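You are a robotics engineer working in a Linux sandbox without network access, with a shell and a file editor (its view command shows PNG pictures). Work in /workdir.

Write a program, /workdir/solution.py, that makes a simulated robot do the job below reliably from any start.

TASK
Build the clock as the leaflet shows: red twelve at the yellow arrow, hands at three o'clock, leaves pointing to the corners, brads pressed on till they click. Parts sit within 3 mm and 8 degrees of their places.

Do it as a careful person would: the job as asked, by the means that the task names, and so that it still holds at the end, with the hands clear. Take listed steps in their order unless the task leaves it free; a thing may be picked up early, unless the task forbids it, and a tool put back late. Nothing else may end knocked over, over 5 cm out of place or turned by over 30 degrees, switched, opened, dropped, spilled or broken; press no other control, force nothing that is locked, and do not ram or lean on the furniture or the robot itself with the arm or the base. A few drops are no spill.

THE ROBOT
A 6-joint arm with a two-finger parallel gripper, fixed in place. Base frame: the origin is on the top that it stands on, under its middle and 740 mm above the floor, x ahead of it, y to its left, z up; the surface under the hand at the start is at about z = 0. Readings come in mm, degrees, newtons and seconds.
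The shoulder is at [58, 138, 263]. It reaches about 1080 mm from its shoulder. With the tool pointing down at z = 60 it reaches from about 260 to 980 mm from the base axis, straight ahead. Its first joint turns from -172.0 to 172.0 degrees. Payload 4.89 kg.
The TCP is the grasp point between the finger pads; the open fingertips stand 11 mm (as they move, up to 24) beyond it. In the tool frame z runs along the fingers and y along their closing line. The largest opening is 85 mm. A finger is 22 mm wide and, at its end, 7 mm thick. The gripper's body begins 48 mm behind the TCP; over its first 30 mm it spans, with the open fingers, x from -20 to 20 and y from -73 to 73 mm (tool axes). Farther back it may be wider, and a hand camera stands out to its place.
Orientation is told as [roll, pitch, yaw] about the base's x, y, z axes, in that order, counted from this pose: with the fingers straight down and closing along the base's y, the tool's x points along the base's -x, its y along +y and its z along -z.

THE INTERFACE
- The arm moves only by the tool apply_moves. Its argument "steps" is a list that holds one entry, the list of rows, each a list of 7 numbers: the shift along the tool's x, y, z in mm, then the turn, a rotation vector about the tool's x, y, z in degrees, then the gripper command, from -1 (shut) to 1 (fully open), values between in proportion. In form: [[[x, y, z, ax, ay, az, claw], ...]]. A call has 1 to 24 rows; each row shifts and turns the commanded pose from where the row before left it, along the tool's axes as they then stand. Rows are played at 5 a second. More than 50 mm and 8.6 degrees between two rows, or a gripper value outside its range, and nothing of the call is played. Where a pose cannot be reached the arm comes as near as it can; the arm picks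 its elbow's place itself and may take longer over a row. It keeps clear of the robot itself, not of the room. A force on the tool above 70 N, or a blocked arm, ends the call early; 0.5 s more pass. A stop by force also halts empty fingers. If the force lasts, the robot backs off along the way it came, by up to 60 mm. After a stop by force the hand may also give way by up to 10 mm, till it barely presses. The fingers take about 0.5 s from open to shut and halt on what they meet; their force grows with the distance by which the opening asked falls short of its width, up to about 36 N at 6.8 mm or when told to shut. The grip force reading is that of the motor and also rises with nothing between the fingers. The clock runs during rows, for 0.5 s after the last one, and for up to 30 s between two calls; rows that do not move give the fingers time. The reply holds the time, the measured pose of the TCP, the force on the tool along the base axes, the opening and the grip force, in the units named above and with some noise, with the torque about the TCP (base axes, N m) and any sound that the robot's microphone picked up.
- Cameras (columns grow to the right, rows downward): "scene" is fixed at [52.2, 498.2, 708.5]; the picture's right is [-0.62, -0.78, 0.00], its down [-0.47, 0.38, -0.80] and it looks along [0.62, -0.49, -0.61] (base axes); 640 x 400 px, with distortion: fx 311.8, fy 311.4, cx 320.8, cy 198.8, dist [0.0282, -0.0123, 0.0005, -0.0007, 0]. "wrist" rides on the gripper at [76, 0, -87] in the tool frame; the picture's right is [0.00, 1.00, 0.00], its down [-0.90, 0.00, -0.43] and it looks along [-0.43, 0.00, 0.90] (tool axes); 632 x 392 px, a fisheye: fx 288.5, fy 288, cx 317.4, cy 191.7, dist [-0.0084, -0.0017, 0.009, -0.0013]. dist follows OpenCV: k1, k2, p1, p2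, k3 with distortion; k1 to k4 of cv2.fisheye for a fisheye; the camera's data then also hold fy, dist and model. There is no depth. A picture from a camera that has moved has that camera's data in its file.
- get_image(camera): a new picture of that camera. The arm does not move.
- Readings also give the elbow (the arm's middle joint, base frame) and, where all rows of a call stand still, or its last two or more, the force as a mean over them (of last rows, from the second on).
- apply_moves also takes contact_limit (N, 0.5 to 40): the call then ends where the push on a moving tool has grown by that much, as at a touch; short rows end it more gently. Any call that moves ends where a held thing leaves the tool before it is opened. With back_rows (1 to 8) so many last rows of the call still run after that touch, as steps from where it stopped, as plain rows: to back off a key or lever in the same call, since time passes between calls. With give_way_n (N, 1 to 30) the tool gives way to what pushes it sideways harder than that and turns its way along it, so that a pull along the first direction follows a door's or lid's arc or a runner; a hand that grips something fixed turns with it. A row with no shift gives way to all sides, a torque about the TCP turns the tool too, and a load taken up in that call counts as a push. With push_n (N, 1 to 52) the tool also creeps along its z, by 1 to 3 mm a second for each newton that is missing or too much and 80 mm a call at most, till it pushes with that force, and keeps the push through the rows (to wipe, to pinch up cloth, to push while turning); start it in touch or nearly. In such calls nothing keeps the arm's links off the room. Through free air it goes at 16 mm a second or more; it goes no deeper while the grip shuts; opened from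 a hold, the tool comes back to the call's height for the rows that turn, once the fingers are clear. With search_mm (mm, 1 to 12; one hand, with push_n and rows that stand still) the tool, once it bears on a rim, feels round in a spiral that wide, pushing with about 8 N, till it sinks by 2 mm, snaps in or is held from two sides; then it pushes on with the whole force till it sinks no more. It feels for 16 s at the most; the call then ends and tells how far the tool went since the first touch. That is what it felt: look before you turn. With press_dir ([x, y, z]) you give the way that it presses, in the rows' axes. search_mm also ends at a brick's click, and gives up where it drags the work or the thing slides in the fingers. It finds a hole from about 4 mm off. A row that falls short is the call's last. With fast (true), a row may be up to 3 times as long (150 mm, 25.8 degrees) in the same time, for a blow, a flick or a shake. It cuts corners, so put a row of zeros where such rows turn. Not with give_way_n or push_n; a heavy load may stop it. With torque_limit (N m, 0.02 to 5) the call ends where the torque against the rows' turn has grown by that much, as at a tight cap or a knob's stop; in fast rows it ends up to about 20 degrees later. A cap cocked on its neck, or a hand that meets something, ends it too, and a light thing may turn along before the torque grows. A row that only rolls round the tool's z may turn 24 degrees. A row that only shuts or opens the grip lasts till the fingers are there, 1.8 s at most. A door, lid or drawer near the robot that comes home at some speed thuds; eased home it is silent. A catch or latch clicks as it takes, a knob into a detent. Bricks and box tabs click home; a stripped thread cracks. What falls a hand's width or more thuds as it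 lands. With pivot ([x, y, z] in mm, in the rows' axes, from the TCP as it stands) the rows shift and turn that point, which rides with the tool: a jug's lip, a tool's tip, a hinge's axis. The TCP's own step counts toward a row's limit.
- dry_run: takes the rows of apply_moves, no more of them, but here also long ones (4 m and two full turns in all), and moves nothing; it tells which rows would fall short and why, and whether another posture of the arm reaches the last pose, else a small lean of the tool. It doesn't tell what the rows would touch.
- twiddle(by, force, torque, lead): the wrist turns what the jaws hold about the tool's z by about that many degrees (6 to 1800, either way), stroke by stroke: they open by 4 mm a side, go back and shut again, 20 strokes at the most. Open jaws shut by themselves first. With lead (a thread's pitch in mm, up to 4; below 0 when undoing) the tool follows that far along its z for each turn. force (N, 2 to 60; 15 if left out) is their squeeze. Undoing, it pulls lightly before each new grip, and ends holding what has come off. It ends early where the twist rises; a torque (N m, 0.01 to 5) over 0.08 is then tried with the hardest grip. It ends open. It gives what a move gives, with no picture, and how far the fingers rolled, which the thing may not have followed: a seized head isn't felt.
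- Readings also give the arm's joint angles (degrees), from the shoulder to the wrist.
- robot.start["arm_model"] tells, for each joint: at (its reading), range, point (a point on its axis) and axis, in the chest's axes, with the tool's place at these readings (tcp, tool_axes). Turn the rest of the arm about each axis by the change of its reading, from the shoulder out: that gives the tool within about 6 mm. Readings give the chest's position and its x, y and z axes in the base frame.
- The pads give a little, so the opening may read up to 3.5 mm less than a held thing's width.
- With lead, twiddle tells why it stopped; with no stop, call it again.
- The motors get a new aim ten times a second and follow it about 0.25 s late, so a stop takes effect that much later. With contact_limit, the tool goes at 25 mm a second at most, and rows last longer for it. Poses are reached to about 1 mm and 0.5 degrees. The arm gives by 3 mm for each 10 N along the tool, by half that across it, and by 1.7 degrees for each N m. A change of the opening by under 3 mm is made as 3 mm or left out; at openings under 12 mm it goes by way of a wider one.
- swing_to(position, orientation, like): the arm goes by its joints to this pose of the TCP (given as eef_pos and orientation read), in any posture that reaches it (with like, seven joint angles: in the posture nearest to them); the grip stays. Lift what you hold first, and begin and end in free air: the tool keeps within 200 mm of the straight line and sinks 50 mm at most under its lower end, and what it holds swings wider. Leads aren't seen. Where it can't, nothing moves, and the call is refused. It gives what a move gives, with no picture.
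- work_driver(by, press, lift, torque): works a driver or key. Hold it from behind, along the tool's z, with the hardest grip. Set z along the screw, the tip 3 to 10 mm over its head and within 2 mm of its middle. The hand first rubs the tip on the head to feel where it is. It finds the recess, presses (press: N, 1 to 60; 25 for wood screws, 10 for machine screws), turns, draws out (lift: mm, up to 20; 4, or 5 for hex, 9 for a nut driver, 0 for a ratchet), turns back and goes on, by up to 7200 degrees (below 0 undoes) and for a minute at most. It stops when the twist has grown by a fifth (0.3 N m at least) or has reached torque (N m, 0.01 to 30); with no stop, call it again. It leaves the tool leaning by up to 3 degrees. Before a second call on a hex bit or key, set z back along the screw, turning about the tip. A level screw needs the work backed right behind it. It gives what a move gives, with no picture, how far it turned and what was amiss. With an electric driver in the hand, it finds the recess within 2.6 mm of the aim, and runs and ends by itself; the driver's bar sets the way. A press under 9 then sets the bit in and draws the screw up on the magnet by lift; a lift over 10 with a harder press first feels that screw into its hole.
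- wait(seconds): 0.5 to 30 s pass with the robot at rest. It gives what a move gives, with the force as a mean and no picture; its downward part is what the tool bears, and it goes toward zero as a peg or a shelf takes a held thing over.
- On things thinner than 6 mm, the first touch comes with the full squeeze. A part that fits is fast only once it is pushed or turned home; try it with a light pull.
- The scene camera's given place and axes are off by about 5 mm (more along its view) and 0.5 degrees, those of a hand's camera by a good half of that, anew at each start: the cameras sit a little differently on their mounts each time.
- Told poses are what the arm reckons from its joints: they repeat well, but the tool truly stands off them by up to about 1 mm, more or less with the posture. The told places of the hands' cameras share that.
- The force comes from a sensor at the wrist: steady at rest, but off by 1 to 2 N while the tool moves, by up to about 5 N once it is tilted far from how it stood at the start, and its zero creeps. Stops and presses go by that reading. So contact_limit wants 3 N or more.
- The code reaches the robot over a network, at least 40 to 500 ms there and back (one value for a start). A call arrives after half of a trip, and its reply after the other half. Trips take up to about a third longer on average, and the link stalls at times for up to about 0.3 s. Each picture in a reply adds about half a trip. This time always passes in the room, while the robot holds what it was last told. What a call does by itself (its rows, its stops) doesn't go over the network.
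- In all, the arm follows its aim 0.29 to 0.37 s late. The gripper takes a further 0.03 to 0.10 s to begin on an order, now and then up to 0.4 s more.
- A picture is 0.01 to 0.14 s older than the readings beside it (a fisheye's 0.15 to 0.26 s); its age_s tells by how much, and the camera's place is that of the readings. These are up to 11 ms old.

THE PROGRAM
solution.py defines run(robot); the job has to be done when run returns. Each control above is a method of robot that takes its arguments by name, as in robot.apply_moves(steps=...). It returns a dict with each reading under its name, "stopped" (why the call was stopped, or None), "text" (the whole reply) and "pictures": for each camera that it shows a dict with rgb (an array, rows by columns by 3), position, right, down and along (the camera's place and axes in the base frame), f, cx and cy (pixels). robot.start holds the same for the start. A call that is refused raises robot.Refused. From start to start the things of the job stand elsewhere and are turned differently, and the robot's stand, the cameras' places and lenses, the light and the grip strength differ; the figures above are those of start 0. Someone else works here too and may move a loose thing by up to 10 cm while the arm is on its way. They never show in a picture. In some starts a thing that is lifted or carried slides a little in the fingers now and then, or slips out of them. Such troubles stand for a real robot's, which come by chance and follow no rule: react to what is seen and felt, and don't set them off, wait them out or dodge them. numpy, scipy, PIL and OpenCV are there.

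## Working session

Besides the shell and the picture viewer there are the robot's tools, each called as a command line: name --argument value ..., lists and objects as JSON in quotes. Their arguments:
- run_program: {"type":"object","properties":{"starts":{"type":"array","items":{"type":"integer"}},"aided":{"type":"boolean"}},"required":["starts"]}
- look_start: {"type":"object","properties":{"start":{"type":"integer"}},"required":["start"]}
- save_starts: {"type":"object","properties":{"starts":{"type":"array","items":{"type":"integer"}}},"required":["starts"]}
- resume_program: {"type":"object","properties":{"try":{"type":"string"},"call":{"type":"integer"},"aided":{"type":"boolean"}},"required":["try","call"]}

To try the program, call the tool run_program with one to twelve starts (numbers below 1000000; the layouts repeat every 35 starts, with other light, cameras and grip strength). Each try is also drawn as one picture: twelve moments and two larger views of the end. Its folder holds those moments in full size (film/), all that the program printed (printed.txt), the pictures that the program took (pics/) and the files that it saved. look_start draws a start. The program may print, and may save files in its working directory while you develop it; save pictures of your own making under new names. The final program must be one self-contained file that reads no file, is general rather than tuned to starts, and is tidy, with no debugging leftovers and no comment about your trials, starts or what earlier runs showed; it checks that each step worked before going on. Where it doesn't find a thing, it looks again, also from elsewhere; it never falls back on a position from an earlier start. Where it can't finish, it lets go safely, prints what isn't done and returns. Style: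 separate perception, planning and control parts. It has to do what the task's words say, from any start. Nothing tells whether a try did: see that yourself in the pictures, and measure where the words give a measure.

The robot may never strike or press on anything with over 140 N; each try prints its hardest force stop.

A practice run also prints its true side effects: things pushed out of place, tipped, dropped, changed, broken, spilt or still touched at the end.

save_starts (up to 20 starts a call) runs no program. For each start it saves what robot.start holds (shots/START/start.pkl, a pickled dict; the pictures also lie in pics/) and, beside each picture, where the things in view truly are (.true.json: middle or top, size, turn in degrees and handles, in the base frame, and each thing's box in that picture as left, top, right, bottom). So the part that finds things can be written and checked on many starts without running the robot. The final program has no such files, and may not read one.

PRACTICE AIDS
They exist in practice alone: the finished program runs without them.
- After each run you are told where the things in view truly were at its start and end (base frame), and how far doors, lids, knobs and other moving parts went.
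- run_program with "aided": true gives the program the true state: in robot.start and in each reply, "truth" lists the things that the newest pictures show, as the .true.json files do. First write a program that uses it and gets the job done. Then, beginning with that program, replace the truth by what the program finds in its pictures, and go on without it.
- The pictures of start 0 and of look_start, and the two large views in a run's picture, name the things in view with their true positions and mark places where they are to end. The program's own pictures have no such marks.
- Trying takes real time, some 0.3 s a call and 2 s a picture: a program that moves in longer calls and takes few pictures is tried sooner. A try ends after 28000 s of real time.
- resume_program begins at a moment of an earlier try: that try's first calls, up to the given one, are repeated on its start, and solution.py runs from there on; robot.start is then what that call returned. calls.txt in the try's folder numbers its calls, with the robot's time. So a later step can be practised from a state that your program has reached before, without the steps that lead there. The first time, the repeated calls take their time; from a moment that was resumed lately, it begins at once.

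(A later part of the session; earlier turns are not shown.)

```bash
cd /workdir && cat src/e_scene.py
```

```text
SURE, LIKELY, FAINT = 0.85, 0.6, 0.3    # the quality of a fit


class Part:
    """A part that has been found; seat is the place on the plaque that it has taken, if any."""

    def __init__(self, kind, placed, quality):
        self.kind, self.pose, self.quality, self.seat = kind, placed, quality, None
        self.close_views, self.failed, self.troubles, self.doubted = [], [], 0, False

    @property
    def middle(self):
        return apply(self.pose, self.kind.middle)

    @property
    def tilt(self):
        return angle(self.pose[:3, 2], Z)

    @property
    def solid(self):
        return apply(self.pose, self.kind.solid)

    def covers(self, point, margin):
        """Whether the part's outline from above, widened by the margin, holds the point."""
        outline = cv2.convexHull(apply(self.pose, self.kind.corners)[:, :2].astype(np.float32))
        inside = cv2.pointPolygonTest(outline, tuple(map(float, point[:2])), True)
        return inside > -margin and (self.kind is not RING or inside < 18.5 + margin)


class Scene:
    """Where everything stands, as far as the pictures have shown."""

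    BORDER = np.array([125, 125])

    def __init__(self):
        self.camera = Camera()
        self.plaque = self.mat = self.leaflet = None
        self.racks, self.parts = [], []

    def furniture(self):
        """Triangles of all that is neither a part nor flat."""
        pieces = [stand_triangles()]
        if self.plaque is not None:
            pieces += [apply(self.plaque, piece) for piece in PLAQUE_SOLID]
        if self.leaflet is not None:
            pieces.append(apply(self.leaflet, LEAFLET.triangles))
        pieces += [apply(T, rack_solid(half)) for T, half in zip(self.racks, RACK_HALVES)]
        return np.concatenate(pieces)

    def screens(self, point, but=None, within=75):
        """Triangles of what may hide things near the point."""
        return [self.furniture()] + [
            part.solid for part in self.parts if part is not but
            and np.linalg.norm(part.middle - point) < within + part.kind.radius]

    def floor_at(self, points):
        """The height of the table, mat, rack, plaque or dial under each point."""
        points = np.atleast_2d(points)
        floor = np.zeros(len(points))
        for T, half in [(self.mat, MAT_HALF), *zip(self.racks, RACK_HALVES), (self.plaque, PLAQUE_HALF)]:
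            floor[(np.abs(apply(invert(T), points)[:, :2]) < half).all(axis=1)] = T[2, 3]
        dial = RING.radius if any(part.seat is SEATS[0] for part in self.parts) else BOSS_RADIUS
        return floor + DIAL_HEIGHT * (np.linalg.norm(points[:, :2] - self.plaque[:2, 3], axis=1) < dial)

    def floors_round(self, point, reach):
        floors = self.floor_at(point + box_points((-reach, -reach, 0), (reach, reach, 0), reach / 3))
        return floors.min(), floors.max()

    def heap_round(self, point, reach, but=None):
        """The height of the highest part within reach of the point, on which another may lie."""
        return max((part.solid[..., 2].max() for part in self.parts
                    if part is not but and part.covers(point, reach)), default=0)

    def on_workplace(self, points):
        return (np.abs(apply(invert(self.mat), points)[:, :2]) < MAT_HALF + self.BORDER).all(axis=1)

    def in_leaflet(self, point):
        """Whether the point lies in or just behind the leaflet's sheet, where no part can be."""
        across, up, ahead = apply(invert(self.leaflet), point - 6 * Z) @ turn(X, 90 - LEAFLET_LEAN)
        return abs(across) < LEAFLET_HALF[0] - 5 and up > -5 and -14 < ahead < 2

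    def missing(self):
        """How many parts of each kind are still to be found."""
        counts = {kind: sum(seat.kind is kind for seat in SEATS)
                  - sum(part.kind is kind for part in self.parts) for kind in KINDS}
        return {kind: count for kind, count in counts.items() if count > 0}

    def move_plaque(self, placed):
        for part in self.parts:
            if part.seat is not None:
                part.pose = placed @ invert(self.plaque) @ part.pose
        self.plaque = placed

    # ---- the workplace ---------------------------------------------------------------

    def find_plaque(self, views):
        """Looks for the plaque all over the table."""
        known = self.plaque is not None
        plan = Plan((450, 0), 600, 2.5, self.plaque[2, 3] if known else MAT_TOP + PLAQUE_THICKNESS)
        guesses = plan.best_places(plan.mosaic(views, [], 1.5), PLAQUE, range(0, 360, 4), 4)
        fits = [settle(PLAQUE, views, guess @ pose(rotation=turn(Z, half_turn)),
                       [9, 9, 0 if known else 5, 0, 0, 3], (8, 5, 3, 2))
                for guess in guesses for half_turn in (0, 180)]
        fits = [(T, score) for T, score in fits if score > 0.35 and arrow_shows(views, T)]
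        if fits:
            self.move_plaque(max(fits, key=lambda fit: fit[1])[0])
        return bool(fits)

    def find_mat(self, views):
        """Takes the mat's colour from round the plaque, then finds the mat and the leaflet."""
        margin = box_points((-170, -130, -PLAQUE_THICKNESS), (170, 130, -PLAQUE_THICKNESS), 8)
        margin = apply(self.plaque, margin[(np.abs(margin[:, :2]) > (150, 115)).any(axis=1)])
        chroma = np.concatenate([sampled(view.layer("chroma"), view.project(margin)[None])[0][
            view.shows(margin), :2] for view in views])
        crowd = (np.linalg.norm(chroma[:, None] - chroma[::4], axis=2) < 0.03).sum(axis=0)
        near = np.linalg.norm(chroma - chroma[::4][crowd.argmax()], axis=1) < 0.04
        self.camera.mat_chroma = np.median(chroma[near], axis=0)
        plan = Plan(self.plaque[:2, 3], 620, 4, MAT_TOP)
        guess = plan.best_places(plan.mosaic(views, ["mat"], 1.5), MAT, range(0, 180, 2), 1)[0]
        if guess[:3, 1] @ guess[:3, 3] < 0:
            guess = guess @ pose(rotation=turn(Z, 180))
        mat, score = settle(MAT, views, guess, [9, 9, 0, 0, 0, 3], (10, 6, 4, 2), ["mat"],
                            [self.furniture()])
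        fits = [settle(LEAFLET, views, mat @ pose((x, MAT_HALF[1] + 10, -MAT_TOP)),
                       [15, 15, 0, 0, 0, 2], (15, 10, 6, 3), ["white"], [self.furniture()])
                for x in range(-200, 201, 40)]
        leaflet, leaflet_score = max(fits, key=lambda fit: fit[1])
        if min(score, leaflet_score) > 0.2:
            self.mat, self.leaflet = mat, leaflet
        return self.mat is not None

    def calibrate(self, views):
        """Fits the plaque's pose and the camera's seat on the hand together; False if the pictures
        don't all agree with that."""
        def place(values, view):
            return invert(view.told @ nudged(np.eye(4), values[6:])) @ nudged(self.plaque, values)

        values, _ = align(PLAQUE, views, place, [8, 8, 8, 0.05, 0.05, 2, 4, 4, 4, 0.5, 0.5, 0.5],
                          (7, 5, 4, 2.5, 1.5, 1, 0.5, 0.3, 0.3))
        self.camera.seat, self.plaque = nudged(np.eye(4), values[6:]), nudged(self.plaque, values)
        scores = [settle(PLAQUE, [view], self.plaque, [0.1, 0.1, 0, 0, 0, 0], [0.3])[1] for view in views]
        agreed = len(views) > 3 and min(scores) > 0.35
        if not agreed:
            self.camera.seat = np.eye(4)
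        return agreed

    def find_racks(self, views):
        """Refines the mat and the leaflet in closer pictures, and finds the racks on the mat."""
        self.racks, screens = [], [self.furniture()]
        self.mat = settle(MAT, views, self.mat, [9, 9, 0, 0, 0, 1], (6, 4, 2, 1, 0.5), ["mat"],
                          screens)[0]
        self.leaflet = settle(LEAFLET, views, self.leaflet, [8, 8, 0, 0, 0, 1], (6, 4, 2, 1),
                              ["white"], [stand_triangles()])[0]
        plan = Plan(self.mat[:2, 3], 460, 2, MAT_TOP + RACK_HEIGHT)
        fields = plan.mosaic(views, ["wood"], 1.5) * np.float32((0.3, 0.3, 1, 1))
        taken = [(self.plaque, PLAQUE_HALF)]
        fields *= (np.abs(apply(invert(self.mat), plan.points)[..., :2]) < MAT_HALF).all(axis=2)[..., None]
        for shape, half in zip(RACKS, RACK_HALVES):
            for T, size in taken:
                fields[(np.abs(apply(invert(T), plan.points)[..., :2]) < np.add(size, 10)).all(axis=2)] = 0
            guess = plan.best_places(fields, shape, range(0, 180, 3), 1)[0]
            self.racks.append(settle(shape, views, guess, [9, 9, 0, 0, 0, 3], (4, 2, 1, 0.5),
                                     ["wood"], screens)[0])
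            taken.append((self.racks[-1], half))

    # ---- the parts -------------------------------------------------------------------

    def hints(self, kinds, views):
        """For each kind, places where the pictures suggest such a part, the most striking first."""
        found, templates, furniture = {kind: [] for kind in kinds}, {}, self.furniture()
        colours = sorted({kind.colours[0] for kind in kinds})
        for view in views:
            reach = min(view.eye[2] - 14, 300)
            plan = Plan(view.eye + reach * view.pose[:3, :3] @ unit((0, -0.25, 1)), reach, 1.25, 14)
            fields = plan.fields(view, colours, 1.3)
            for kind in kinds:
                if kind not in templates:
                    templates[kind] = hint_template(plan, kind)
                own = 2 + 2 * colours.index(kind.colours[0])
                scores, points = plan.peaks(
                    plan.match(fields[..., [0, 1, own, own + 1]], templates[kind]), 10, 0.04)
                if len(points):
                    points = self.landing(view.eye, points)
                    good = (self.on_workplace(points) & (angle(points - view.eye, -Z) < 50)
                            & ~hidden_behind(furniture, view.eye, points + 3 * Z))
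                    if not kind.has_stem:
                        scores = np.where(points[:, 2] > MAT_TOP + 12, 0.5, 1) * scores
                    found[kind] += zip(scores[good], points[good])
        places = {kind: [] for kind in kinds}
        for kind in kinds:
            for _, point in sorted(found[kind], key=lambda peak: -peak[0]):
                if all(np.linalg.norm(point - other) > 12 for other in places[kind]):
                    places[kind].append(point)
        return places

    def landing(self, eye, points):
        """Where the lines of sight through the points first come a part's height above a floor."""
        result = points.copy()
        for floor in (0, MAT_TOP, MAT_TOP + RACK_HEIGHT, *np.add(self.plaque[2, 3], (0, DIAL_HEIGHT))):
            there = eye + (points - eye) * ((floor + 9 - eye[2]) / (points[:, 2:] - eye[2]))
            landed = self.floor_at(there) > floor - 1
            result[landed] = there[landed]
        return result

    def fit(self, kind, views, centre, reach, known=None):
        """The part that best explains the pictures within reach of the centre, or None.

        known is the part that is being looked at anew, from close by."""
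        screens, all_round = self.screens(centre, known), kind is BRAD and known is not None
        views = [view for view in views if view.shows(centre)[0]
                 and not hidden_behind(screens[0], view.eye, centre[None] + 4 * Z)[0]]
        if not views:
            return None
        views = sorted(views, key=lambda view: np.linalg.norm(view.eye - centre))[:3 + all_round]
        low, high = self.floors_round(centre, kind.radius + reach / 2)
        floors = (min(low, high - STEM) if high > MAT_TOP + 1 and kind.has_stem else low,
                  max(high, self.heap_round(centre, kind.radius / 2, known)))
        rotations = all_rotations(kind)
        tilts = angle(rotations[:, :, 2], Z)
        groups = [(rotations[tilts < 1], 2), (rotations[tilts > 179], 1), (rotations, 4)]
        if all_round:
            groups.append((spins(range(0, 360, 10))[:, :3, :3] @ turn(Y, 88), 6))
        guesses = [guess for group, count in groups for guess in search(
            BRAD_BY_COLOUR if all_round else kind, views, centre, reach, group, floors, count)]
        if all_round:
            guesses = [max((brad_near(views, guess, screens) for guess in guesses),
                           key=lambda brad: brad.quality).pose]
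        parts = [self.judge(kind, views, guess, screens) for guess in guesses]
        return max((part for part in parts if not self.in_leaflet(part.middle)),
                   key=lambda part: part.quality, default=None)

    def refit(self, part, views, reach):
        """A known part as the pictures show it now, or None; if in doubt, it is sought more widely."""
        kind, others = part.kind, [other for other in self.parts if other is not part]
        fits = [self.fit(kind, views, part.middle, reach, part)]
        if fits[0] is None or fits[0].quality < SURE:
            near = [hint for hint in self.hints([kind], views)[kind]
                    if np.linalg.norm(hint - part.middle) < 80 and not claimed(hint, others)]
            fits += [self.fit(kind, views, hint, 11, part) for hint in near[:4]]
        return first(best_apart(filter(None, fits), others))

    def judge(self, kind, views, guess, screens):
        """The part near the guess: level if that fits as well, and rated by pictures and footing."""
        if kind is BRAD and angle(guess[:3, 2], Z) > 45:
            return brad_near(views, guess, screens)
        placed, score = refine(kind, views, guess, [3, 3, 3, 12, 12, 12], 2.5, screens)
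        middle, up = apply(placed, kind.middle), -Z if kind.is_round and guess[2, 2] < 0 else Z
        if angle(placed[:3, 2], up) < 14 or angle(guess[:3, 2], up) < 1:
            level = pose(middle, turn_onto(placed[:3, 2], up) @ placed[:3, :3]) @ pose(-kind.middle)
            level, level_score = refine(kind, views, level, [2, 2, 2, 0, 0, 0 if kind.is_round else 8],
                                        1.6, screens)
            low, high = self.floors_round(middle, 0.7 * kind.radius)
            if level_score > score * (0.8 if low == high or kind.has_stem else 0.96):
                placed, score = level, level_score + 0.06
        doubt = np.clip(0.03 * (abs(self.gap_under(kind, placed)) - 3), 0, 0.25)
        # Wood on the wooden table shows by its edges alone.
        colour = 2.5 * score - 1.2 if kind is BOBBIN else overlap(kind, views, placed)
        placed, marked = ring_as_printed(views, placed) if kind is RING else (placed, True)
        return Part(kind, placed, min(score + colour - doubt, np.inf if marked else LIKELY - 0.1))

    def gap_under(self, kind, placed):
        """How far a part in this pose hovers above the floor; a stem may stand in a hole."""
        corners = apply(placed, kind.corners)
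        floors = self.floor_at(corners)
        in_hole = (kind.corners[:, 2] < -1) & (floors > MAT_TOP + 1)
        return np.min((corners[:, 2] - floors)[~in_hole])

    def measure(self, part, view):
        """Refines a loose part's pose from a close picture; False if it doesn't lie as was thought."""
        screens, kind = self.screens(part.middle, part), part.kind
        seen = self.judge(kind, [view], part.pose, screens)
        if seen.quality > LIKELY and part.close_views:
            seen = self.judge(kind, part.close_views + [view], part.pose, screens)
        note("measure", seen.quality, seen.middle - part.middle, misturn(kind, seen.pose, part.pose))
        if seen.quality < LIKELY or np.linalg.norm(turn_between(seen.pose, part.pose)) > 6:
            return False
        if seen.tilt < 0.1:
            gap = self.gap_under(kind, part.pose)
            guess = pose(part.pose[:3, 3] - gap * Z * (abs(gap) < 2), seen.pose[:3, :3])
            seen.pose = refine(kind, [view], guess, [2, 2, 0, 0, 0, 0 if kind.is_round else 6],
                               2.5, screens)[0]
        else:
            gap, sight = self.gap_under(kind, seen.pose), seen.middle - view.eye
            way = sight / sight[2] if angle(sight, -Z) < 55 else Z
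            note("gap", gap)
            seen.pose = shifted(seen.pose, -gap * (0 < gap < 3) * way)
        part.pose = seen.pose
        return True

    def in_hand(self, kind, view, grasp, width, wary):
        """The grasp as the picture shows it, or None if the part is not where the jaws took it.

        A sprig rolls and narrows in the jaws, any part may have slid down in them, and a stem
        that shows is found by its own outline."""
        tool, taken = view.tool, view.tool @ invert(grasp)
        frame = pose(apply(tool, (fingertip(width) - 5) * Z), turn(Z, heading(tool[:3, 1]) - 90))
        aside, spin = 1 if kind.is_soft else 0.1, 0 if kind.is_round else 6
        ahead, up = (1, 0) if angle(frame[:3, 3] - view.eye, -Z) < 60 else (0, 1.5)

        def squash(placed):
            extent = min(width, np.ptp(apply(placed, kind.shape.vertices) @ tool[:3, 1]))
            narrowed = min(1, view.opening / extent) if kind.is_soft else 1
            return tool @ np.diag([1, narrowed, 1, 1]) @ invert(tool)

        def best(guesses, freedom):
            return max((refine(kind, [view], guess, freedom, 1.6, (), frame, squash(guess))
                        for guess in guesses), key=lambda fit: fit[1])

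        rolls = turns_about(3.5 * Y, np.sign(grasp[0, 1] * grasp[1, 1]) * np.arange(0, 28, 9))
        rolls = rolls if kind.is_soft else spins([0] if kind.is_round else range(-15, 16, 5))
        placed, score = best(taken @ rolls,
                             [ahead * (0.2 if kind in CLOCK_HANDS else 1), aside, up, 0, 0, spin])
        turned = pose(taken[:3, 3], placed[:3, :3])
        slid, slid_score = best([shifted(turned, -drop * Z) for drop in (0, 3, 6)],
                                [0.3 * ahead, aside, 2, 0, 4, spin])
        note("in hand", score, slid_score, (placed - taken)[:3, 3] @ frame[:3, :3], turn_between(taken, placed)[2], (slid - taken)[:3, 3] @ frame[:3, :3], turn_between(taken, slid) @ (frame[:3, :3].T @ taken[:3, :3]).T)
        if slid_score > (1.15 if wary else 1.5) * score + 0.02:
            placed, score = slid, slid_score
        if kind.has_stem and not stem_hidden(kind, grasp[None])[0]:
            end, drawn = apply(placed, -STEM * Z), squash(placed)
            seen, match = stem_end(view, drawn @ placed)
            ray = apply(np.linalg.inv(drawn), seen) - view.eye
            weighted = ray * (1, 1, 8 if ahead else 1)
            seen = view.eye + ray * (weighted @ (end - view.eye)) / (weighted @ ray)
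            note("stem", match, (seen - end) @ frame[:3, :3])
            placed = shifted(placed, (seen - end) * (match > 0.88))
        if kind is RING:
            placed = turned_to_twelve([view], placed)[0]
        return invert(placed) @ tool if score > 0.15 else None

    def on_seat(self, part, seat, views):
        """The part as it sits on the axis of a seat, at whatever height and however turned."""
        kind, home = part.kind, self.plaque @ seat.pose
        screens = self.screens(home[:3, 3], part)

        def fitted(rotation):
            guesses = [pose(home[:3, 3] + height * Z, rotation)
                       for height in np.arange(0, seat.entry + 3, 3)]
            fits = [refine(kind, views, guess, [0.4, 0.4, 2, 0, 0, 0 if kind.is_round else 8], 1.6,
                           screens, pose(guess[:3, 3])) for guess in guesses]
            return [Part(kind, placed, score + overlap(kind, views, placed)) for placed, score in fits]

        fits = fitted(turn_onto(part.pose[:3, 2], Z) @ part.pose[:3, :3])
        if not kind.is_round and len(views) > 1 and max(fit.quality for fit in fits) < SURE:
            foot = home[2, 3] + kind.corners[:, 2].min()
            for guess in search(kind, views, home[:3, 3], 10, spins(range(0, 360, 6))[:, :3, :3],
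                                (foot, foot), 2):
                fits += fitted(guess[:3, :3])
        seen = max(fits, key=lambda fit: fit.quality)
        if kind is RING:
            placed, score = refine(kind, views, seen.pose, [2, 2, 2, 3, 3, 0], 4, screens)
            seen = Part(kind, turned_to_twelve(views, placed)[0], score + overlap(kind, views, placed))
        note("on seat", seen.quality, (seen.pose - home)[:3, 3], turn_between(home, seen.pose))
        return seen

    def is_home(self, part, seat):
        """Whether the part is all the way down in the seat, however it is turned there."""
        off = (part.pose - self.plaque @ seat.pose)[:3, 3]
        if part.kind is BOBBIN and part.tilt > 90:
            off += 2 * apply(pose(rotation=part.pose[:3, :3]), BOBBIN.middle)
        tilt = min(part.tilt, 180 - part.tilt) if part.kind is BOBBIN else part.tilt
        aside, above = (3.6, 1.6) if part.kind is RING else (2.2, 2.4)
        return np.linalg.norm(off[:2]) < aside and -4.5 < off[2] < above and tilt < 4

    def askew(self, part, seat):
        """By how much a part in a seat is turned from the way that it has to point."""
        return 0.0 if seat.any_turn else turn_between(self.plaque @ seat.pose, part.pose)[2]

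    def sits(self, part, seat):
        return self.is_home(part, seat) and abs(self.askew(part, seat)) < 6.5

    def follow_plaque(self, views, screens=()):
        """Brings the plaque's pose up to date; False if it isn't about where it was.

        A jump has to fit clearly better than a small shift; a faint shift is taken over in part."""
        screens = [*screens, *(part.solid for part in self.parts if part.seat is not None)]
        shift = settle(PLAQUE, views, self.plaque, [1, 1, 0, 0, 0, 0.5], (1, 0.5, 0.3), (), screens)
        jump = settle(PLAQUE, views, self.plaque, [3, 3, 0, 0, 0, 1], (4, 2.5, 1.5, 1, 0.5, 0.3),
                      (), screens)
        jumped = jump[1] > max(shift[1] + 0.06, 0.35)
        placed, score = jump if jumped else shift
        note("plaque", score, (placed - self.plaque)[:3, 3], "JUMP" * bool(jumped))
        if score > 0.25:
            trust = 1 if jumped else np.clip((score - 0.35) / 0.3, 0.2, 1)
            self.move_plaque(blend(self.plaque, placed, trust))
        return score > 0.25

    def find_parts(self, wanted, views):
        """Adds at most so many parts of each kind to the known ones; gives the doubtful fits."""
        doubtful = []
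        for kind, hints in self.hints(list(wanted), views).items():
            fits, tries = [], wanted[kind] + (16 if kind in (BOBBIN, BRAD) or len(wanted) < 4 else 5)
            for hint in hints:
                sure = best_apart([fit for fit in fits if fit.quality > SURE], self.parts)
                if not tries or len(sure) >= wanted[kind]:
                    break
                if not claimed(hint, self.parts + sure):
                    tries -= 1
                    fits += filter(None, [self.fit(kind, views, hint, 11)])
            fits = best_apart(fits, self.parts)
            self.parts += [fit for fit in fits[:wanted[kind]] if fit.quality > SURE]
            doubtful += [fit for fit in fits[:wanted[kind] + 2] if FAINT < fit.quality <= SURE]
        return sorted(doubtful, key=lambda fit: -fit.quality)


def claimed(point, parts):
    """Whether the point lies in or under one of the parts."""
    return any(part.covers(point, 1) and point[2] - part.middle[2] < (8 if part.seat is SEATS[0] else 14)
               for part in parts)


def best_apart(fits, known):
    """The fits, best first, without those that lie in a better one or in a known part."""
    chosen = []
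    for fit in sorted(fits, key=lambda fit: -fit.quality):
        if not claimed(fit.middle, known + chosen):
            chosen.append(fit)
    return chosen


def hint_template(plan, kind):
    """A part from above, turned every way; only parts of dull colours are sought by their edges."""
    shape = kind.shape if kind.spot is None else Shape([rod(kind.spot, 0, 1)])
    template = plan.template(shape, range(0, 360, 10), kind.middle * (kind.spot is None))
    template[..., :2] *= 1.0 if kind in (BOBBIN, BRAD) else 0.15
    return template


def arrow_shows(views, plaque):
    """Whether there is something yellow where the plaque in this pose has its arrow."""
    arrow = apply(plaque, [ARROW])
    return any(sampled(view.layer("chroma"), view.project(arrow)[None])[0, 0, 1] > 0.5
               for view in views if view.shows(arrow)[0])


def brad_near(views, guess, screens):
    """The brad near the guess, rated alike whichever way up it lies."""
    placed, score = refine(BRAD_BY_EDGES, views, guess, [2, 2, 1, 5, 5, 12], 2.5, screens)
    return Part(BRAD, placed, 2 * score + overlap(BRAD_BY_COLOUR, views, placed))


def dial_band(views, ring):
    """For each view, the chroma at every degree of the ring's face, and which degrees show."""
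    around = spins(range(360))[:, :3, 0]
    band = apply(ring, np.arange(46, 60, 0.5)[:, None, None] * around + 8 * Z)
    for view in views:
        pixels = view.project(band)
        shown = sampled(view.layer("open"), pixels).min(axis=0) > 0.9
        if shown.any() and angle(ring[:3, 2], view.eye - ring[:3, 3]) < 80:
            yield sampled(view.layer("chroma"), pixels), shown


def turned_to_twelve(views, ring):
    """The ring's pose with its y toward the red twelve if that shows, and whether it does."""
    redness, looks = np.zeros(360), np.full(360, 1e-3)
    for chroma, shown in dial_band(views, ring):
        red = chroma[..., 0].mean(axis=0)
        redness += shown * (red - np.median(red[shown]))
        looks += shown
    redness = ndimage.gaussian_filter1d(redness / looks, 4, mode="wrap")
    twelve = redness.argmax()
    if redness[twelve] < 0.1 or np.take(looks, range(twelve - 10, twelve + 11), mode="wrap").min() < 1:
        return ring, False
    return ring @ pose(rotation=turn(Z, twelve - 90)), True


def face_is_blank(views, ring):
    """Whether most of the ring's face shows, and no numerals on it."""
    for chroma, shown in dial_band(views, ring):
        light = chroma[8:-8, :, 2].mean(axis=0)
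        print_depth = ndimage.grey_closing(light, 15, mode="wrap") - light
        if shown.mean() > 0.6 and print_depth[shown].mean() < 0.025:
            return True
    return False


def ring_as_printed(views, ring):
    """The ring's pose as the print on its face tells it, and whether it does."""
    over = pose(2 * RING.middle, turn(X, 180))
    for placed in (ring, ring @ over):
        turned, marked = turned_to_twelve(views, placed)
        if marked or face_is_blank(views, placed):
            return (turned if marked else placed @ over), True
    return ring, False
```

```bash
cd /workdir && cat src/m_scout.py src/c_parts.py
```

```text
# ======================================================================================
# Looking about: taking the hand camera where the scene needs it.
# ======================================================================================

class Trouble(Exception):
    """A step has not worked."""


class Scout:
    """Moves the hand about and keeps the scene up to date."""

    # Spots on and round the mat that are looked at, in a first and in a second round.
    SURVEYS = ([(x, -100) for x in (300, 120, -120, -330)]
               + [(x, 40) for x in (-420, -270, -120, 120, 270, 420)]
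               + [(x, 185) for x in (420, 290, 150, 0, -150, -290, -420)],
               [(x, -200) for x in (-480, -320, -160, 0, 160, 320, 480)]
               + [(x, -30) for x in (490, 350, 200, 0, -200, -350, -490)]
               + [(x, 120) for x in (-490, -350, -210, -70, 70, 210, 350, 490)]
               + [(x, 260) for x in (430, 280, -280, -430)])

    def __init__(self, arm, planner, scene):
        self.arm, self.planner, self.scene = arm, planner, scene
        self.upright = []    # the parts that the first survey has measured well enough

    def picture(self):
        return self.arm.picture(self.scene.camera)

    def way_to(self, goal, space, opening, gap=12, load=np.zeros((0, 3))):
        """A free way for the tool that the robot can follow, or None."""
        ways = self.planner.routes(self.arm.tool, goal, space, opening, gap, load)
        return first(filter(self.arm.can_follow, itertools.islice(ways, 12)))

    def travel(self, goal, space, *room):
        """Takes the tool to the goal; False if there is no way or it is cut short."""
        way = self.way_to(goal, space, self.arm.opening, *room)
        return way is not None and self.arm.move(way)

    def reaches(self, tool, space, opening):
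        """Whether the robot itself finds a pose in reach; if not, the planner shuns it from now on."""
        if self.planner.is_barred(tool[None])[0]:
            return False
        way = self.way_to(shifted(tool, 30 * Z), space, opening, 5)
        if way is None or self.arm.can_follow([*way, tool]):
            return True
        note("barred", tool[:3, 3], angle(tool[:3, 2], -Z))
        self.planner.barred.append(tool)
        return False

    def set_opening(self, opening, space):
        """Opens or shuts the empty jaws, first rising clear of what they would sweep over."""
        low, high = sorted([opening, self.arm.opening])
        if high - low > 2:
            swept = np.vstack([pad_points(low, (high - low) / 2), hand_points(high)])
            lack = 6 - space.clearance(self.arm.tool[None], swept, 3)[0]
            if 0 < lack < 100:
                self.arm.lift(lack + 1)
            self.arm.set_opening(opening)

    def look_at(self, target, reach, space, gap=14, wish=None, unlike=()):
        """A list with a picture of the target from about that far, or an empty one."""
        self.set_opening(WIDEST, space)
        places = self.planner.viewpoint(target, reach, space, self.arm.opening, gap, self.arm.tool,
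                                        wish, unlike)
        for place in itertools.islice(places, 6):
            if self.travel(place, space, gap):
                return [self.picture()]
        return []

    def look_round(self, target, reach, gap=14):
        """Pictures of the target from two sides."""
        space = map_of(self.scene)
        views = self.look_at(target, reach, space, gap)
        return views + self.look_at(target, reach, space, gap, None, [target - v.eye for v in views])

    def look_all_round(self, target, reach):
        """Pictures of the target from four sides."""
        space = map_of(self.scene)
        return [view for side in (X, Y, -X, -Y)
                for view in self.look_at(target, reach, space, wish=0.8 * side - Z)]

    def overview(self, swing=0):
        """Pictures of the whole table from high up."""
        self.arm.move([shifted(self.arm.tool, (335 - self.arm.tool[2, 3]) * Z)])
        base, space, views = self.planner.kinematics.points[0] * (1, 1, 0), map_of(self.scene), []
        for bearing in np.add((30, -10, -50), swing):
            if self.travel(tool_pose(base + turn(Z, bearing) @ X * 420 + 335 * Z, bearing), space):
                views.append(self.picture())
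        return views

    def circle_plaque(self):
        """Close pictures of the plaque from all round."""
        space, middle, views = map_of(self.scene), self.scene.plaque[:3, 3], []
        for yaw, back, tilt in ((-120, 87, 0), (-90, 122, 25), (-40, 122, 0), (0, 122, 30),
                                (40, 87, 0), (90, 122, 25), (120, 87, 0)):
            yaw += heading(middle)
            direction = turn(Z, yaw) @ turn(Y, -tilt) @ -Z
            if self.travel(tool_pose(middle - back * direction, yaw, direction), space, 25):
                views.append(self.picture())
        return views

    def find_workplace(self):
        """Finds the plaque and the mat, calibrates the camera on the plaque, and finds the parts."""
        scene = self.scene
        for swing in (0, 8, -12, 18):
            views = self.overview(swing)
            if scene.find_plaque(views) and (scene.mat is not None or scene.find_mat(views)):
                close = self.circle_plaque()
                if scene.calibrate(close):
                    break
            scene.plaque = None
        else:
            raise Trouble("the plaque on its mat could not be found and measured")
        views = self.survey(self.SURVEYS[0])
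        scene.find_racks(views + close)
        self.gather(views)
        self.upright = [part for part in scene.parts if part.tilt < 0.1 and part.kind is not SPRIG]

    def survey(self, spots):
        space, mat = map_of(self.scene), self.scene.mat
        return [view for spot in spots for view in self.look_at(
            apply(mat, (*spot, 2)), 235, space, 30, -Z + 0.15 * mat[:3, 1])]

    def gather(self, views):
        """Finds the missing parts in the pictures, and takes a closer look at doubtful ones."""
        scene = self.scene
        for part in scene.find_parts(scene.missing(), views):
            if part.kind in scene.missing() and not claimed(part.middle, scene.parts):
                scene.parts.append(part)
                self.inspect(part)

    def inspect(self, part, reach=8):
        """Measures a part afresh from close by; if it isn't there, it is struck off the scene.

        Which way up a brad lies shows only from all sides."""
        look = self.look_all_round if part.kind is BRAD else self.look_round
        views = look(part.middle, 135 + part.kind.radius / 2)
        seen = self.scene.refit(part, views, reach)
        found = seen is not None and seen.quality > LIKELY
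        if found:
            part.doubted &= distance(part.pose, seen.pose) < 4
            part.pose, part.quality, part.close_views = seen.pose, seen.quality, views
        else:
            self.scene.parts.remove(part)
        return found

    def review(self, part):
        """Finds a part again that may have rolled or been pushed a little way."""
        if not self.inspect(part, 18):
            self.search_near(part.middle)

    def find_plaque_again(self):
        for swing in (0, 15):
            if self.scene.find_plaque(self.overview(swing)):
                break

    def search_near(self, point):
        """Looks for missing parts round a point."""
        self.gather(self.look_round(np.array([*point[:2], MAT_TOP]), 230, 35))

    def look_into(self, seat):
        """Looks whether a missing part has dropped into its seat."""
        part = Part(seat.kind, self.scene.plaque @ seat.pose, 0)
        views = self.look_round(part.middle, 135 + part.kind.radius / 2)
        part = self.scene.on_seat(part, seat, views)
        if part.quality > SURE:
            part.close_views = views
            self.scene.parts.append(part)

    def find(self, seat):
        """A loose part for the seat, measured well enough to plan a grasp, or None.

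        One that is in the seat's way comes first, and one that has given trouble last."""
        scene, kind, surveys = self.scene, seat.kind, list(self.SURVEYS)
        place = (scene.plaque @ seat.pose)[:3, 3]
        while True:
            loose = [part for part in scene.parts if part.kind is kind and part.seat is None]
            if loose:
                part = min(loose, key=lambda part: (
                    not part.covers(place, 20), part.troubles // 2,
                    -scene.floor_at(part.middle)[0], part.tilt))
                if part.close_views or part in self.upright or self.inspect(part):
                    return part
                self.search_near(part.middle)
            elif surveys:
                self.gather(self.survey(surveys.pop(0)))
                if surveys and all(part.kind is not kind or part.seat for part in scene.parts):
                    self.look_into(seat)
            else:
                return None
# ======================================================================================
# The kit: what its parts look like, where they are held and where they belong.
# A part's z runs along its bore or stem, from the face that it rests on when in place.
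# ======================================================================================

# Log-chroma against the mat, its spread along and across the hue, and the log-lightness.
COLOURS = {
    "mat": ((0.0, 0.001), 0.045, 0.04, (-9, 9)),
    "white": ((0.07, 0.03), 0.045, 0.04, (-0.8, 9)),
    "silver": ((0.06, 0.01), 0.04, 0.05, (-1.0, 9)),
    "mirror": ((0.06, 0.01), 2.0, 2.0, (-9, 9)),
    "cream": ((0.10, 0.12), 0.09, 0.04, (-0.8, 9)),
    "black": ((0.06, 0.06), 0.35, 0.2, (-9, -0.8)),
    "wood": ((0.26, 0.32), 0.16, 0.06, (-9, 9)),
    "teal": ((-0.68, 0.0), 0.38, 0.14, (-9, 9)),
    "gold": ((0.28, 0.84), 0.36, 0.09, (-9, 9)),
    "orange": ((0.64, 0.59), 0.33, 0.1, (-9, 9)),
    "red": ((1.05, 0.1), 0.58, 0.2, (-9, 9)),
    "yellow": ((0.22, 0.95), 0.45, 0.13, (-9, 9)),
    "blue": ((-0.3, -0.37), 0.28, 0.13, (-9, 9)),
    "green": ((-0.37, 0.72), 0.48, 0.24, (-9, 9)),
}
PALE_COLOURS = ("white", "silver", "cream")

BORE = 3.7
STEM = 14.0


def tube(inner, outer, bottom, top, sides=24):
    return lathe([(inner, bottom), (outer, bottom), (outer, top), (inner, top), (inner, bottom)],
                 sides)


def rod(radius, bottom, top, sides=24, at=(0, 0, 0)):
    return lathe([(0, bottom), (radius, bottom), (radius, top), (0, top)], sides, at)


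class Handle:
    """Where the jaws can take a part: closing along its y turned by any of the sides, round a point
    that lies the offset along that line. They bear on upright lines: (across, bottom, top).

    A handle that is taken endways closes along the part's z instead."""

    def __init__(self, width, lines, sides=range(0, 360, 15), offset=0.0, awkward=0.0, endways=False):
        self.width, self.offset, self.awkward = width, offset, awkward
        self.sides = spins(sides) @ pose(rotation=turn(X, 90 * endways))
        self.lines = [np.array([(across, offset, z) for z in np.arange(bottom + 0.25, top, 0.5)])
                      for across, bottom, top in lines]


class Kind:
    """A kind of part: the coloured pieces that one sees, and the solid that one can touch.

    slack is how far the part's true outline may stray from that of its pieces, lying_tilt its tilt
    when it lies loose, and spot the radius of the patch of colour by which it is first noticed."""

    def __init__(self, name, pieces, handles, solid=None, middle=None, is_round=True, slack=0.3,
                 lying_tilt=0, is_soft=False, spot=None):
        self.name, self.handles, self.is_round, self.slack = name, handles, is_round, slack
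        self.lying_tilt, self.is_soft, self.spot = lying_tilt, is_soft, spot
        self.colours = [colour for colour, _ in pieces]
        self.shape = Shape([triangles for _, triangles in pieces])
        self.solid = self.shape.triangles if solid is None else np.concatenate(solid)
        self.corners = np.unique(self.solid.reshape(-1, 3).round(2), axis=0)
        self.has_stem = self.corners[:, 2].min() < -1
        low, high = self.shape.vertices.min(axis=0), self.shape.vertices.max(axis=0)
        self.middle = (low + high) / 2 if middle is None else np.array(middle, float)
        self.radius = np.linalg.norm(self.shape.vertices - self.middle, axis=1).max()

    def squeezes(self, width):
        """The openings to ask for in turn, to hold the part where it is this wide: a soft one gently."""
        if not self.is_soft:
            return [(width - 8) * (width > 22)]
        return width * np.array([0.91, 0.84, 0.765] if width > 30 else [0.68])


def gear(colour, inner, root, tip):
    pieces = [tube(inner, root, 0, 3.8, 36), lathe([(tip, 0), (tip, 3.8)], 36), tube(BORE, 7.8, 0, 12)]
    return Kind(f"{colour} gear", [(colour, piece) for piece in pieces],
                [Handle(16, [(0, 4, 12)]), Handle(2 * tip, [(0, 0, 4)], awkward=6)],
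                [rod(tip, 0, 4), rod(8, 0, 12)], slack=0.4, spot=tip - 1.5)


def clock_hand(name, length, half_width, widest_at):
    outline = [(2.25, 6), (half_width, widest_at), (0, length), (-half_width, widest_at),
               (-2.25, 6)]
    blade_in_sight = Handle(14, [(0, 0, 9)], (255, 270, 285))
    return Kind(name, [("black", tube(BORE, 6.85, 0, 8.7)), ("black", prism(outline, 0.5, 2.2))],
                [blade_in_sight, Handle(14, [(0, 0, 9)], awkward=2)], middle=(0, 0, 4.5),
                is_round=False, spot=7)


def stem():
    return lathe([(0, -STEM), (1.5, -STEM), (3, 3 - STEM), (3, 0.5)], 12)


def flower(colour):
    head = lathe([(0, 6.2), (8.5, 6.2), (17.8, 10.7), (17.8, 11.7), (16, 15.2), (2.5, 19.5),
                  (0, 19.5)], 21)
    return Kind(f"{colour} flower",
                [(colour, head), ("green", stem()), ("green", rod(6, 0.5, 6.2, 16))],
                [Handle(35, [(0, 6, 18)])], [stem(), rod(6, 0, 6, 12), rod(17.5, 6, 18)],
                (0, 0, 8), slack=1.0, lying_tilt=54)


def sprig():
    def blade(direction, length, half_width, heights):
        along = np.array([0.2, 0.4, 0.6, 0.8, 1, 0.8, 0.6, 0.4, 0.2])
        across = np.array([0.45, 0.66, 1, 0.85, 0, -0.85, -1, -0.66, -0.45])
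        arch = np.polyval(np.polyfit((0.2, 0.6, 1), heights, 2), along)
        corners = np.stack([half_width * across, length * along, arch], axis=1)
        return "green", sheet(corners) @ turn(Z, direction).T

    def span(side):
        """The grip from the back of the hub to the rim of the fan."""
        across, along, _ = turn(Z, -side) @ fan
        return Handle(along + 26, [(0, 0, 9.5), (across, 4, 12)], [side], (along + 6) / 2,
                      6 + (side / 40) ** 2)

    hub, fan = lathe([(0, 0), (8, 0), (8, 11), (0, 14)]), np.array([0, 19, 0])
    blades = [blade(-1.5, 36, 6.55, (7, 9, 7)), blade(31.5, 28, 7, (6, 7.5, 8)),
              blade(-34.5, 28, 7, (6, 7.5, 8))]
    return Kind("leaf sprig", [("green", hub), ("green", stem()), *blades],
                [Handle(16, [(0, 0, 13)]), *map(span, (-42, -28, -14, 14, 28, 42)),
                 Handle(2 * STEM, [(0, -2, 2)], (0, 180), awkward=8, endways=True),
                 Handle(6, [(0, -11, -2)], awkward=8),
                 Handle(3, [(0, -27, -19)], [0], 8.5, awkward=12, endways=True)],
                [stem(), rod(8, 0, 14), rod(17, 7, 10, at=fan)], (0, 9, 4), is_round=False, slack=0.6,
                lying_tilt=90, is_soft=True, spot=12)


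RING = Kind("dial ring", [("cream", tube(43.5, 62, 0, 8, 72))],
            [Handle(20, [(0, 0, 8)], offset=52)])
TWELVE = (0, 53, 8)
BOBBIN = Kind("bobbin", [("wood", tube(BORE, 8, 0, 13))], [Handle(16, [(0, 0, 13)])])
TEAL_GEAR, GOLD_GEAR = gear("teal", 16.3, 20.7, 23.8), gear("gold", 20.2, 24.6, 27.7)
WHITE_GEAR, ORANGE_GEAR = gear("white", 12.1, 16.7, 19.8), gear("orange", 21.1, 25.5, 28.6)
HOUR_HAND = clock_hand("hour hand", 34, 5.3, 23.5)
MINUTE_HAND = clock_hand("minute hand", 53, 3.7, 38)
CLOCK_HANDS = (HOUR_HAND, MINUTE_HAND)
# Where the fingertips go to guide a blade: how far along it and below it, and with what opening.
BLADE_GUIDES = {HOUR_HAND: (26, 1, 12.5), MINUTE_HAND: (38, 5.5, 9.5)}
DOME = lathe([(0, 7.2), (8.1, 7.2), (7.6, 9.2), (6.4, 10.8), (4.2, 11.7), (0, 12)])
BRAD = Kind("brad", [("silver", DOME), ("mirror", tube(3.2, 8, 0, 7.2))], [Handle(16, [(0, 0, 8)])])
# A brad that may lie any way up: as it is sought by its colour, and as it is fitted by its edges.
BRAD_BY_COLOUR, BRAD_BY_EDGES = (
    Kind("brad", [(colour, DOME), (colour, lathe([(0, 0), (8, 0), (8, 7.2)])),
                  ("black", lathe([(0, -0.1), (3.2, -0.1)]))], []) for colour in ("silver", "mirror"))
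BLUE_FLOWER, RED_FLOWER, YELLOW_FLOWER = flower("blue"), flower("red"), flower("yellow")
SPRIG = sprig()
# The most striking kinds come first, so that duller ones are not sought where they lie.
KINDS = [RING, ORANGE_GEAR, GOLD_GEAR, TEAL_GEAR, BLUE_FLOWER, RED_FLOWER, YELLOW_FLOWER, SPRIG,
         WHITE_GEAR, MINUTE_HAND, HOUR_HAND, BOBBIN, BRAD]

# The plaque's frame lies in the middle of its face, y toward the yellow arrow.
PLAQUE_HALF, PLAQUE_THICKNESS = (130, 95), 20
BOSS_RADIUS, BOSS_HEIGHT, DIAL_HEIGHT = 43, 6, 7
POSTS = {"teal": (-95.4, -58.0, 18), "gold": (-97.3, 52.2, 18), "white": (-55.1, 69.1, 31),
         "orange": (-88.4, -3.0, 31), "arbor": (0, 0, 34.5)}
EYELETS = [(60, 67.6), (98, 27), (98, -27), (60, -67.6), (108, 74.6), (108, -74.6)]


def rectangle(half, height=0):
    return [(sx * half[0], sy * half[1], height) for sx, sy in ((-1, -1), (1, -1), (1, 1), (-1, 1))]


def post(x, y, height):
    return lathe([(3, 0), (3, height - 2), (1.6, height), (0, height)], 12, (x, y, 0))


BOARD = box((*np.negative(PLAQUE_HALF), -PLAQUE_THICKNESS), (*PLAQUE_HALF, 0))
PLAQUE = Shape([BOARD, lathe([(BOSS_RADIUS, BOSS_HEIGHT), (0, BOSS_HEIGHT)], 64),
                sheet([(0, 66, 0.1), (9, 87, 0.1), (-9, 87, 0.1)]),
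                *(lathe([(6.25, 0.1), (3.5, 0.1)], 16, (x, y, 0)) for x, y in EYELETS),
                *(post(*place) for place in POSTS.values())], spacing=3)
PLAQUE_SOLID = [BOARD, rod(BOSS_RADIUS, 0, BOSS_HEIGHT + 1, 48),
                *(post(*place) for place in POSTS.values())]
ARROW = (0, 80, 0)


class Seat:
    """A part's place on the plaque; entry is how far above it the part first engages."""

    def __init__(self, name, kind, place, height, entry, yaw=None):
        self.name, self.kind, self.entry, self.any_turn = name, kind, entry, yaw is None
        self.pose = pose((*place[:2], height), turn(Z, yaw or 0))


def on_post(name, kind, post_name, height, yaw=None):
    return Seat(name, kind, POSTS[post_name], height, POSTS[post_name][2] - height, yaw)


# The seats in the leaflet's order.
SEATS = [
    Seat("dial ring", RING, (0, 0), 0, BOSS_HEIGHT + 3, yaw=0),
    on_post("bobbin for the white gear", BOBBIN, "white", 0),
    on_post("bobbin for the orange gear", BOBBIN, "orange", 0),
    on_post("teal gear", TEAL_GEAR, "teal", 0),
    on_post("gold gear", GOLD_GEAR, "gold", 0),
    on_post("white gear", WHITE_GEAR, "white", 13),
    on_post("orange gear", ORANGE_GEAR, "orange", 13),
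    on_post("hour hand", HOUR_HAND, "arbor", 10, yaw=-90),
    on_post("minute hand", MINUTE_HAND, "arbor", 19, yaw=0),
    on_post("brad of the teal gear", BRAD, "teal", 13),
    on_post("brad of the gold gear", BRAD, "gold", 13),
    on_post("brad of the white gear", BRAD, "white", 26),
    on_post("brad of the orange gear", BRAD, "orange", 26),
    on_post("brad of the hands", BRAD, "arbor", 29.5),
    Seat("blue flower", BLUE_FLOWER, EYELETS[0], 0, STEM),
    Seat("upper red flower", RED_FLOWER, EYELETS[1], 0, STEM),
    Seat("yellow flower", YELLOW_FLOWER, EYELETS[2], 0, STEM),
    Seat("lower red flower", RED_FLOWER, EYELETS[3], 0, STEM),
    Seat("upper leaves", SPRIG, EYELETS[4], 0, STEM, yaw=-47),
    Seat("lower leaves", SPRIG, EYELETS[5], 0, STEM, yaw=-133),
]
FREE_SWING = 120    # how far a sprig can be turned in its eyelet before it meets a flower
# The seats that are looked at once more at the end, in groups that lie close together.
AUDITS = [[SEATS[k] for k in group] for group in ((0, 7, 8), (14, 15, 18), (16, 17, 19))]

# The workplace: a mat, two wooden racks on it, and the leaflet leaning at its far edge.
MAT_HALF, MAT_TOP = (420, 170), 8.0
MAT = Shape([sheet(rectangle(MAT_HALF))], spacing=6)
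RACK_HALVES, RACK_HEIGHT = [(125, 20), (55, 20)], 18.0
RACKS = [Shape([sheet(rectangle(half))], spacing=3) for half in RACK_HALVES]
LEAFLET_HALF, LEAFLET_LEAN = (210.5, 151), 29
LEAFLET = Shape([(sheet(rectangle(LEAFLET_HALF)) + (0, LEAFLET_HALF[1], 0))
                 @ turn(X, 90 - LEAFLET_LEAN).T + 6 * Z], spacing=6)


def rack_solid(half):
    return box((-half[0], -half[1], -RACK_HEIGHT), (*half, 0))
```

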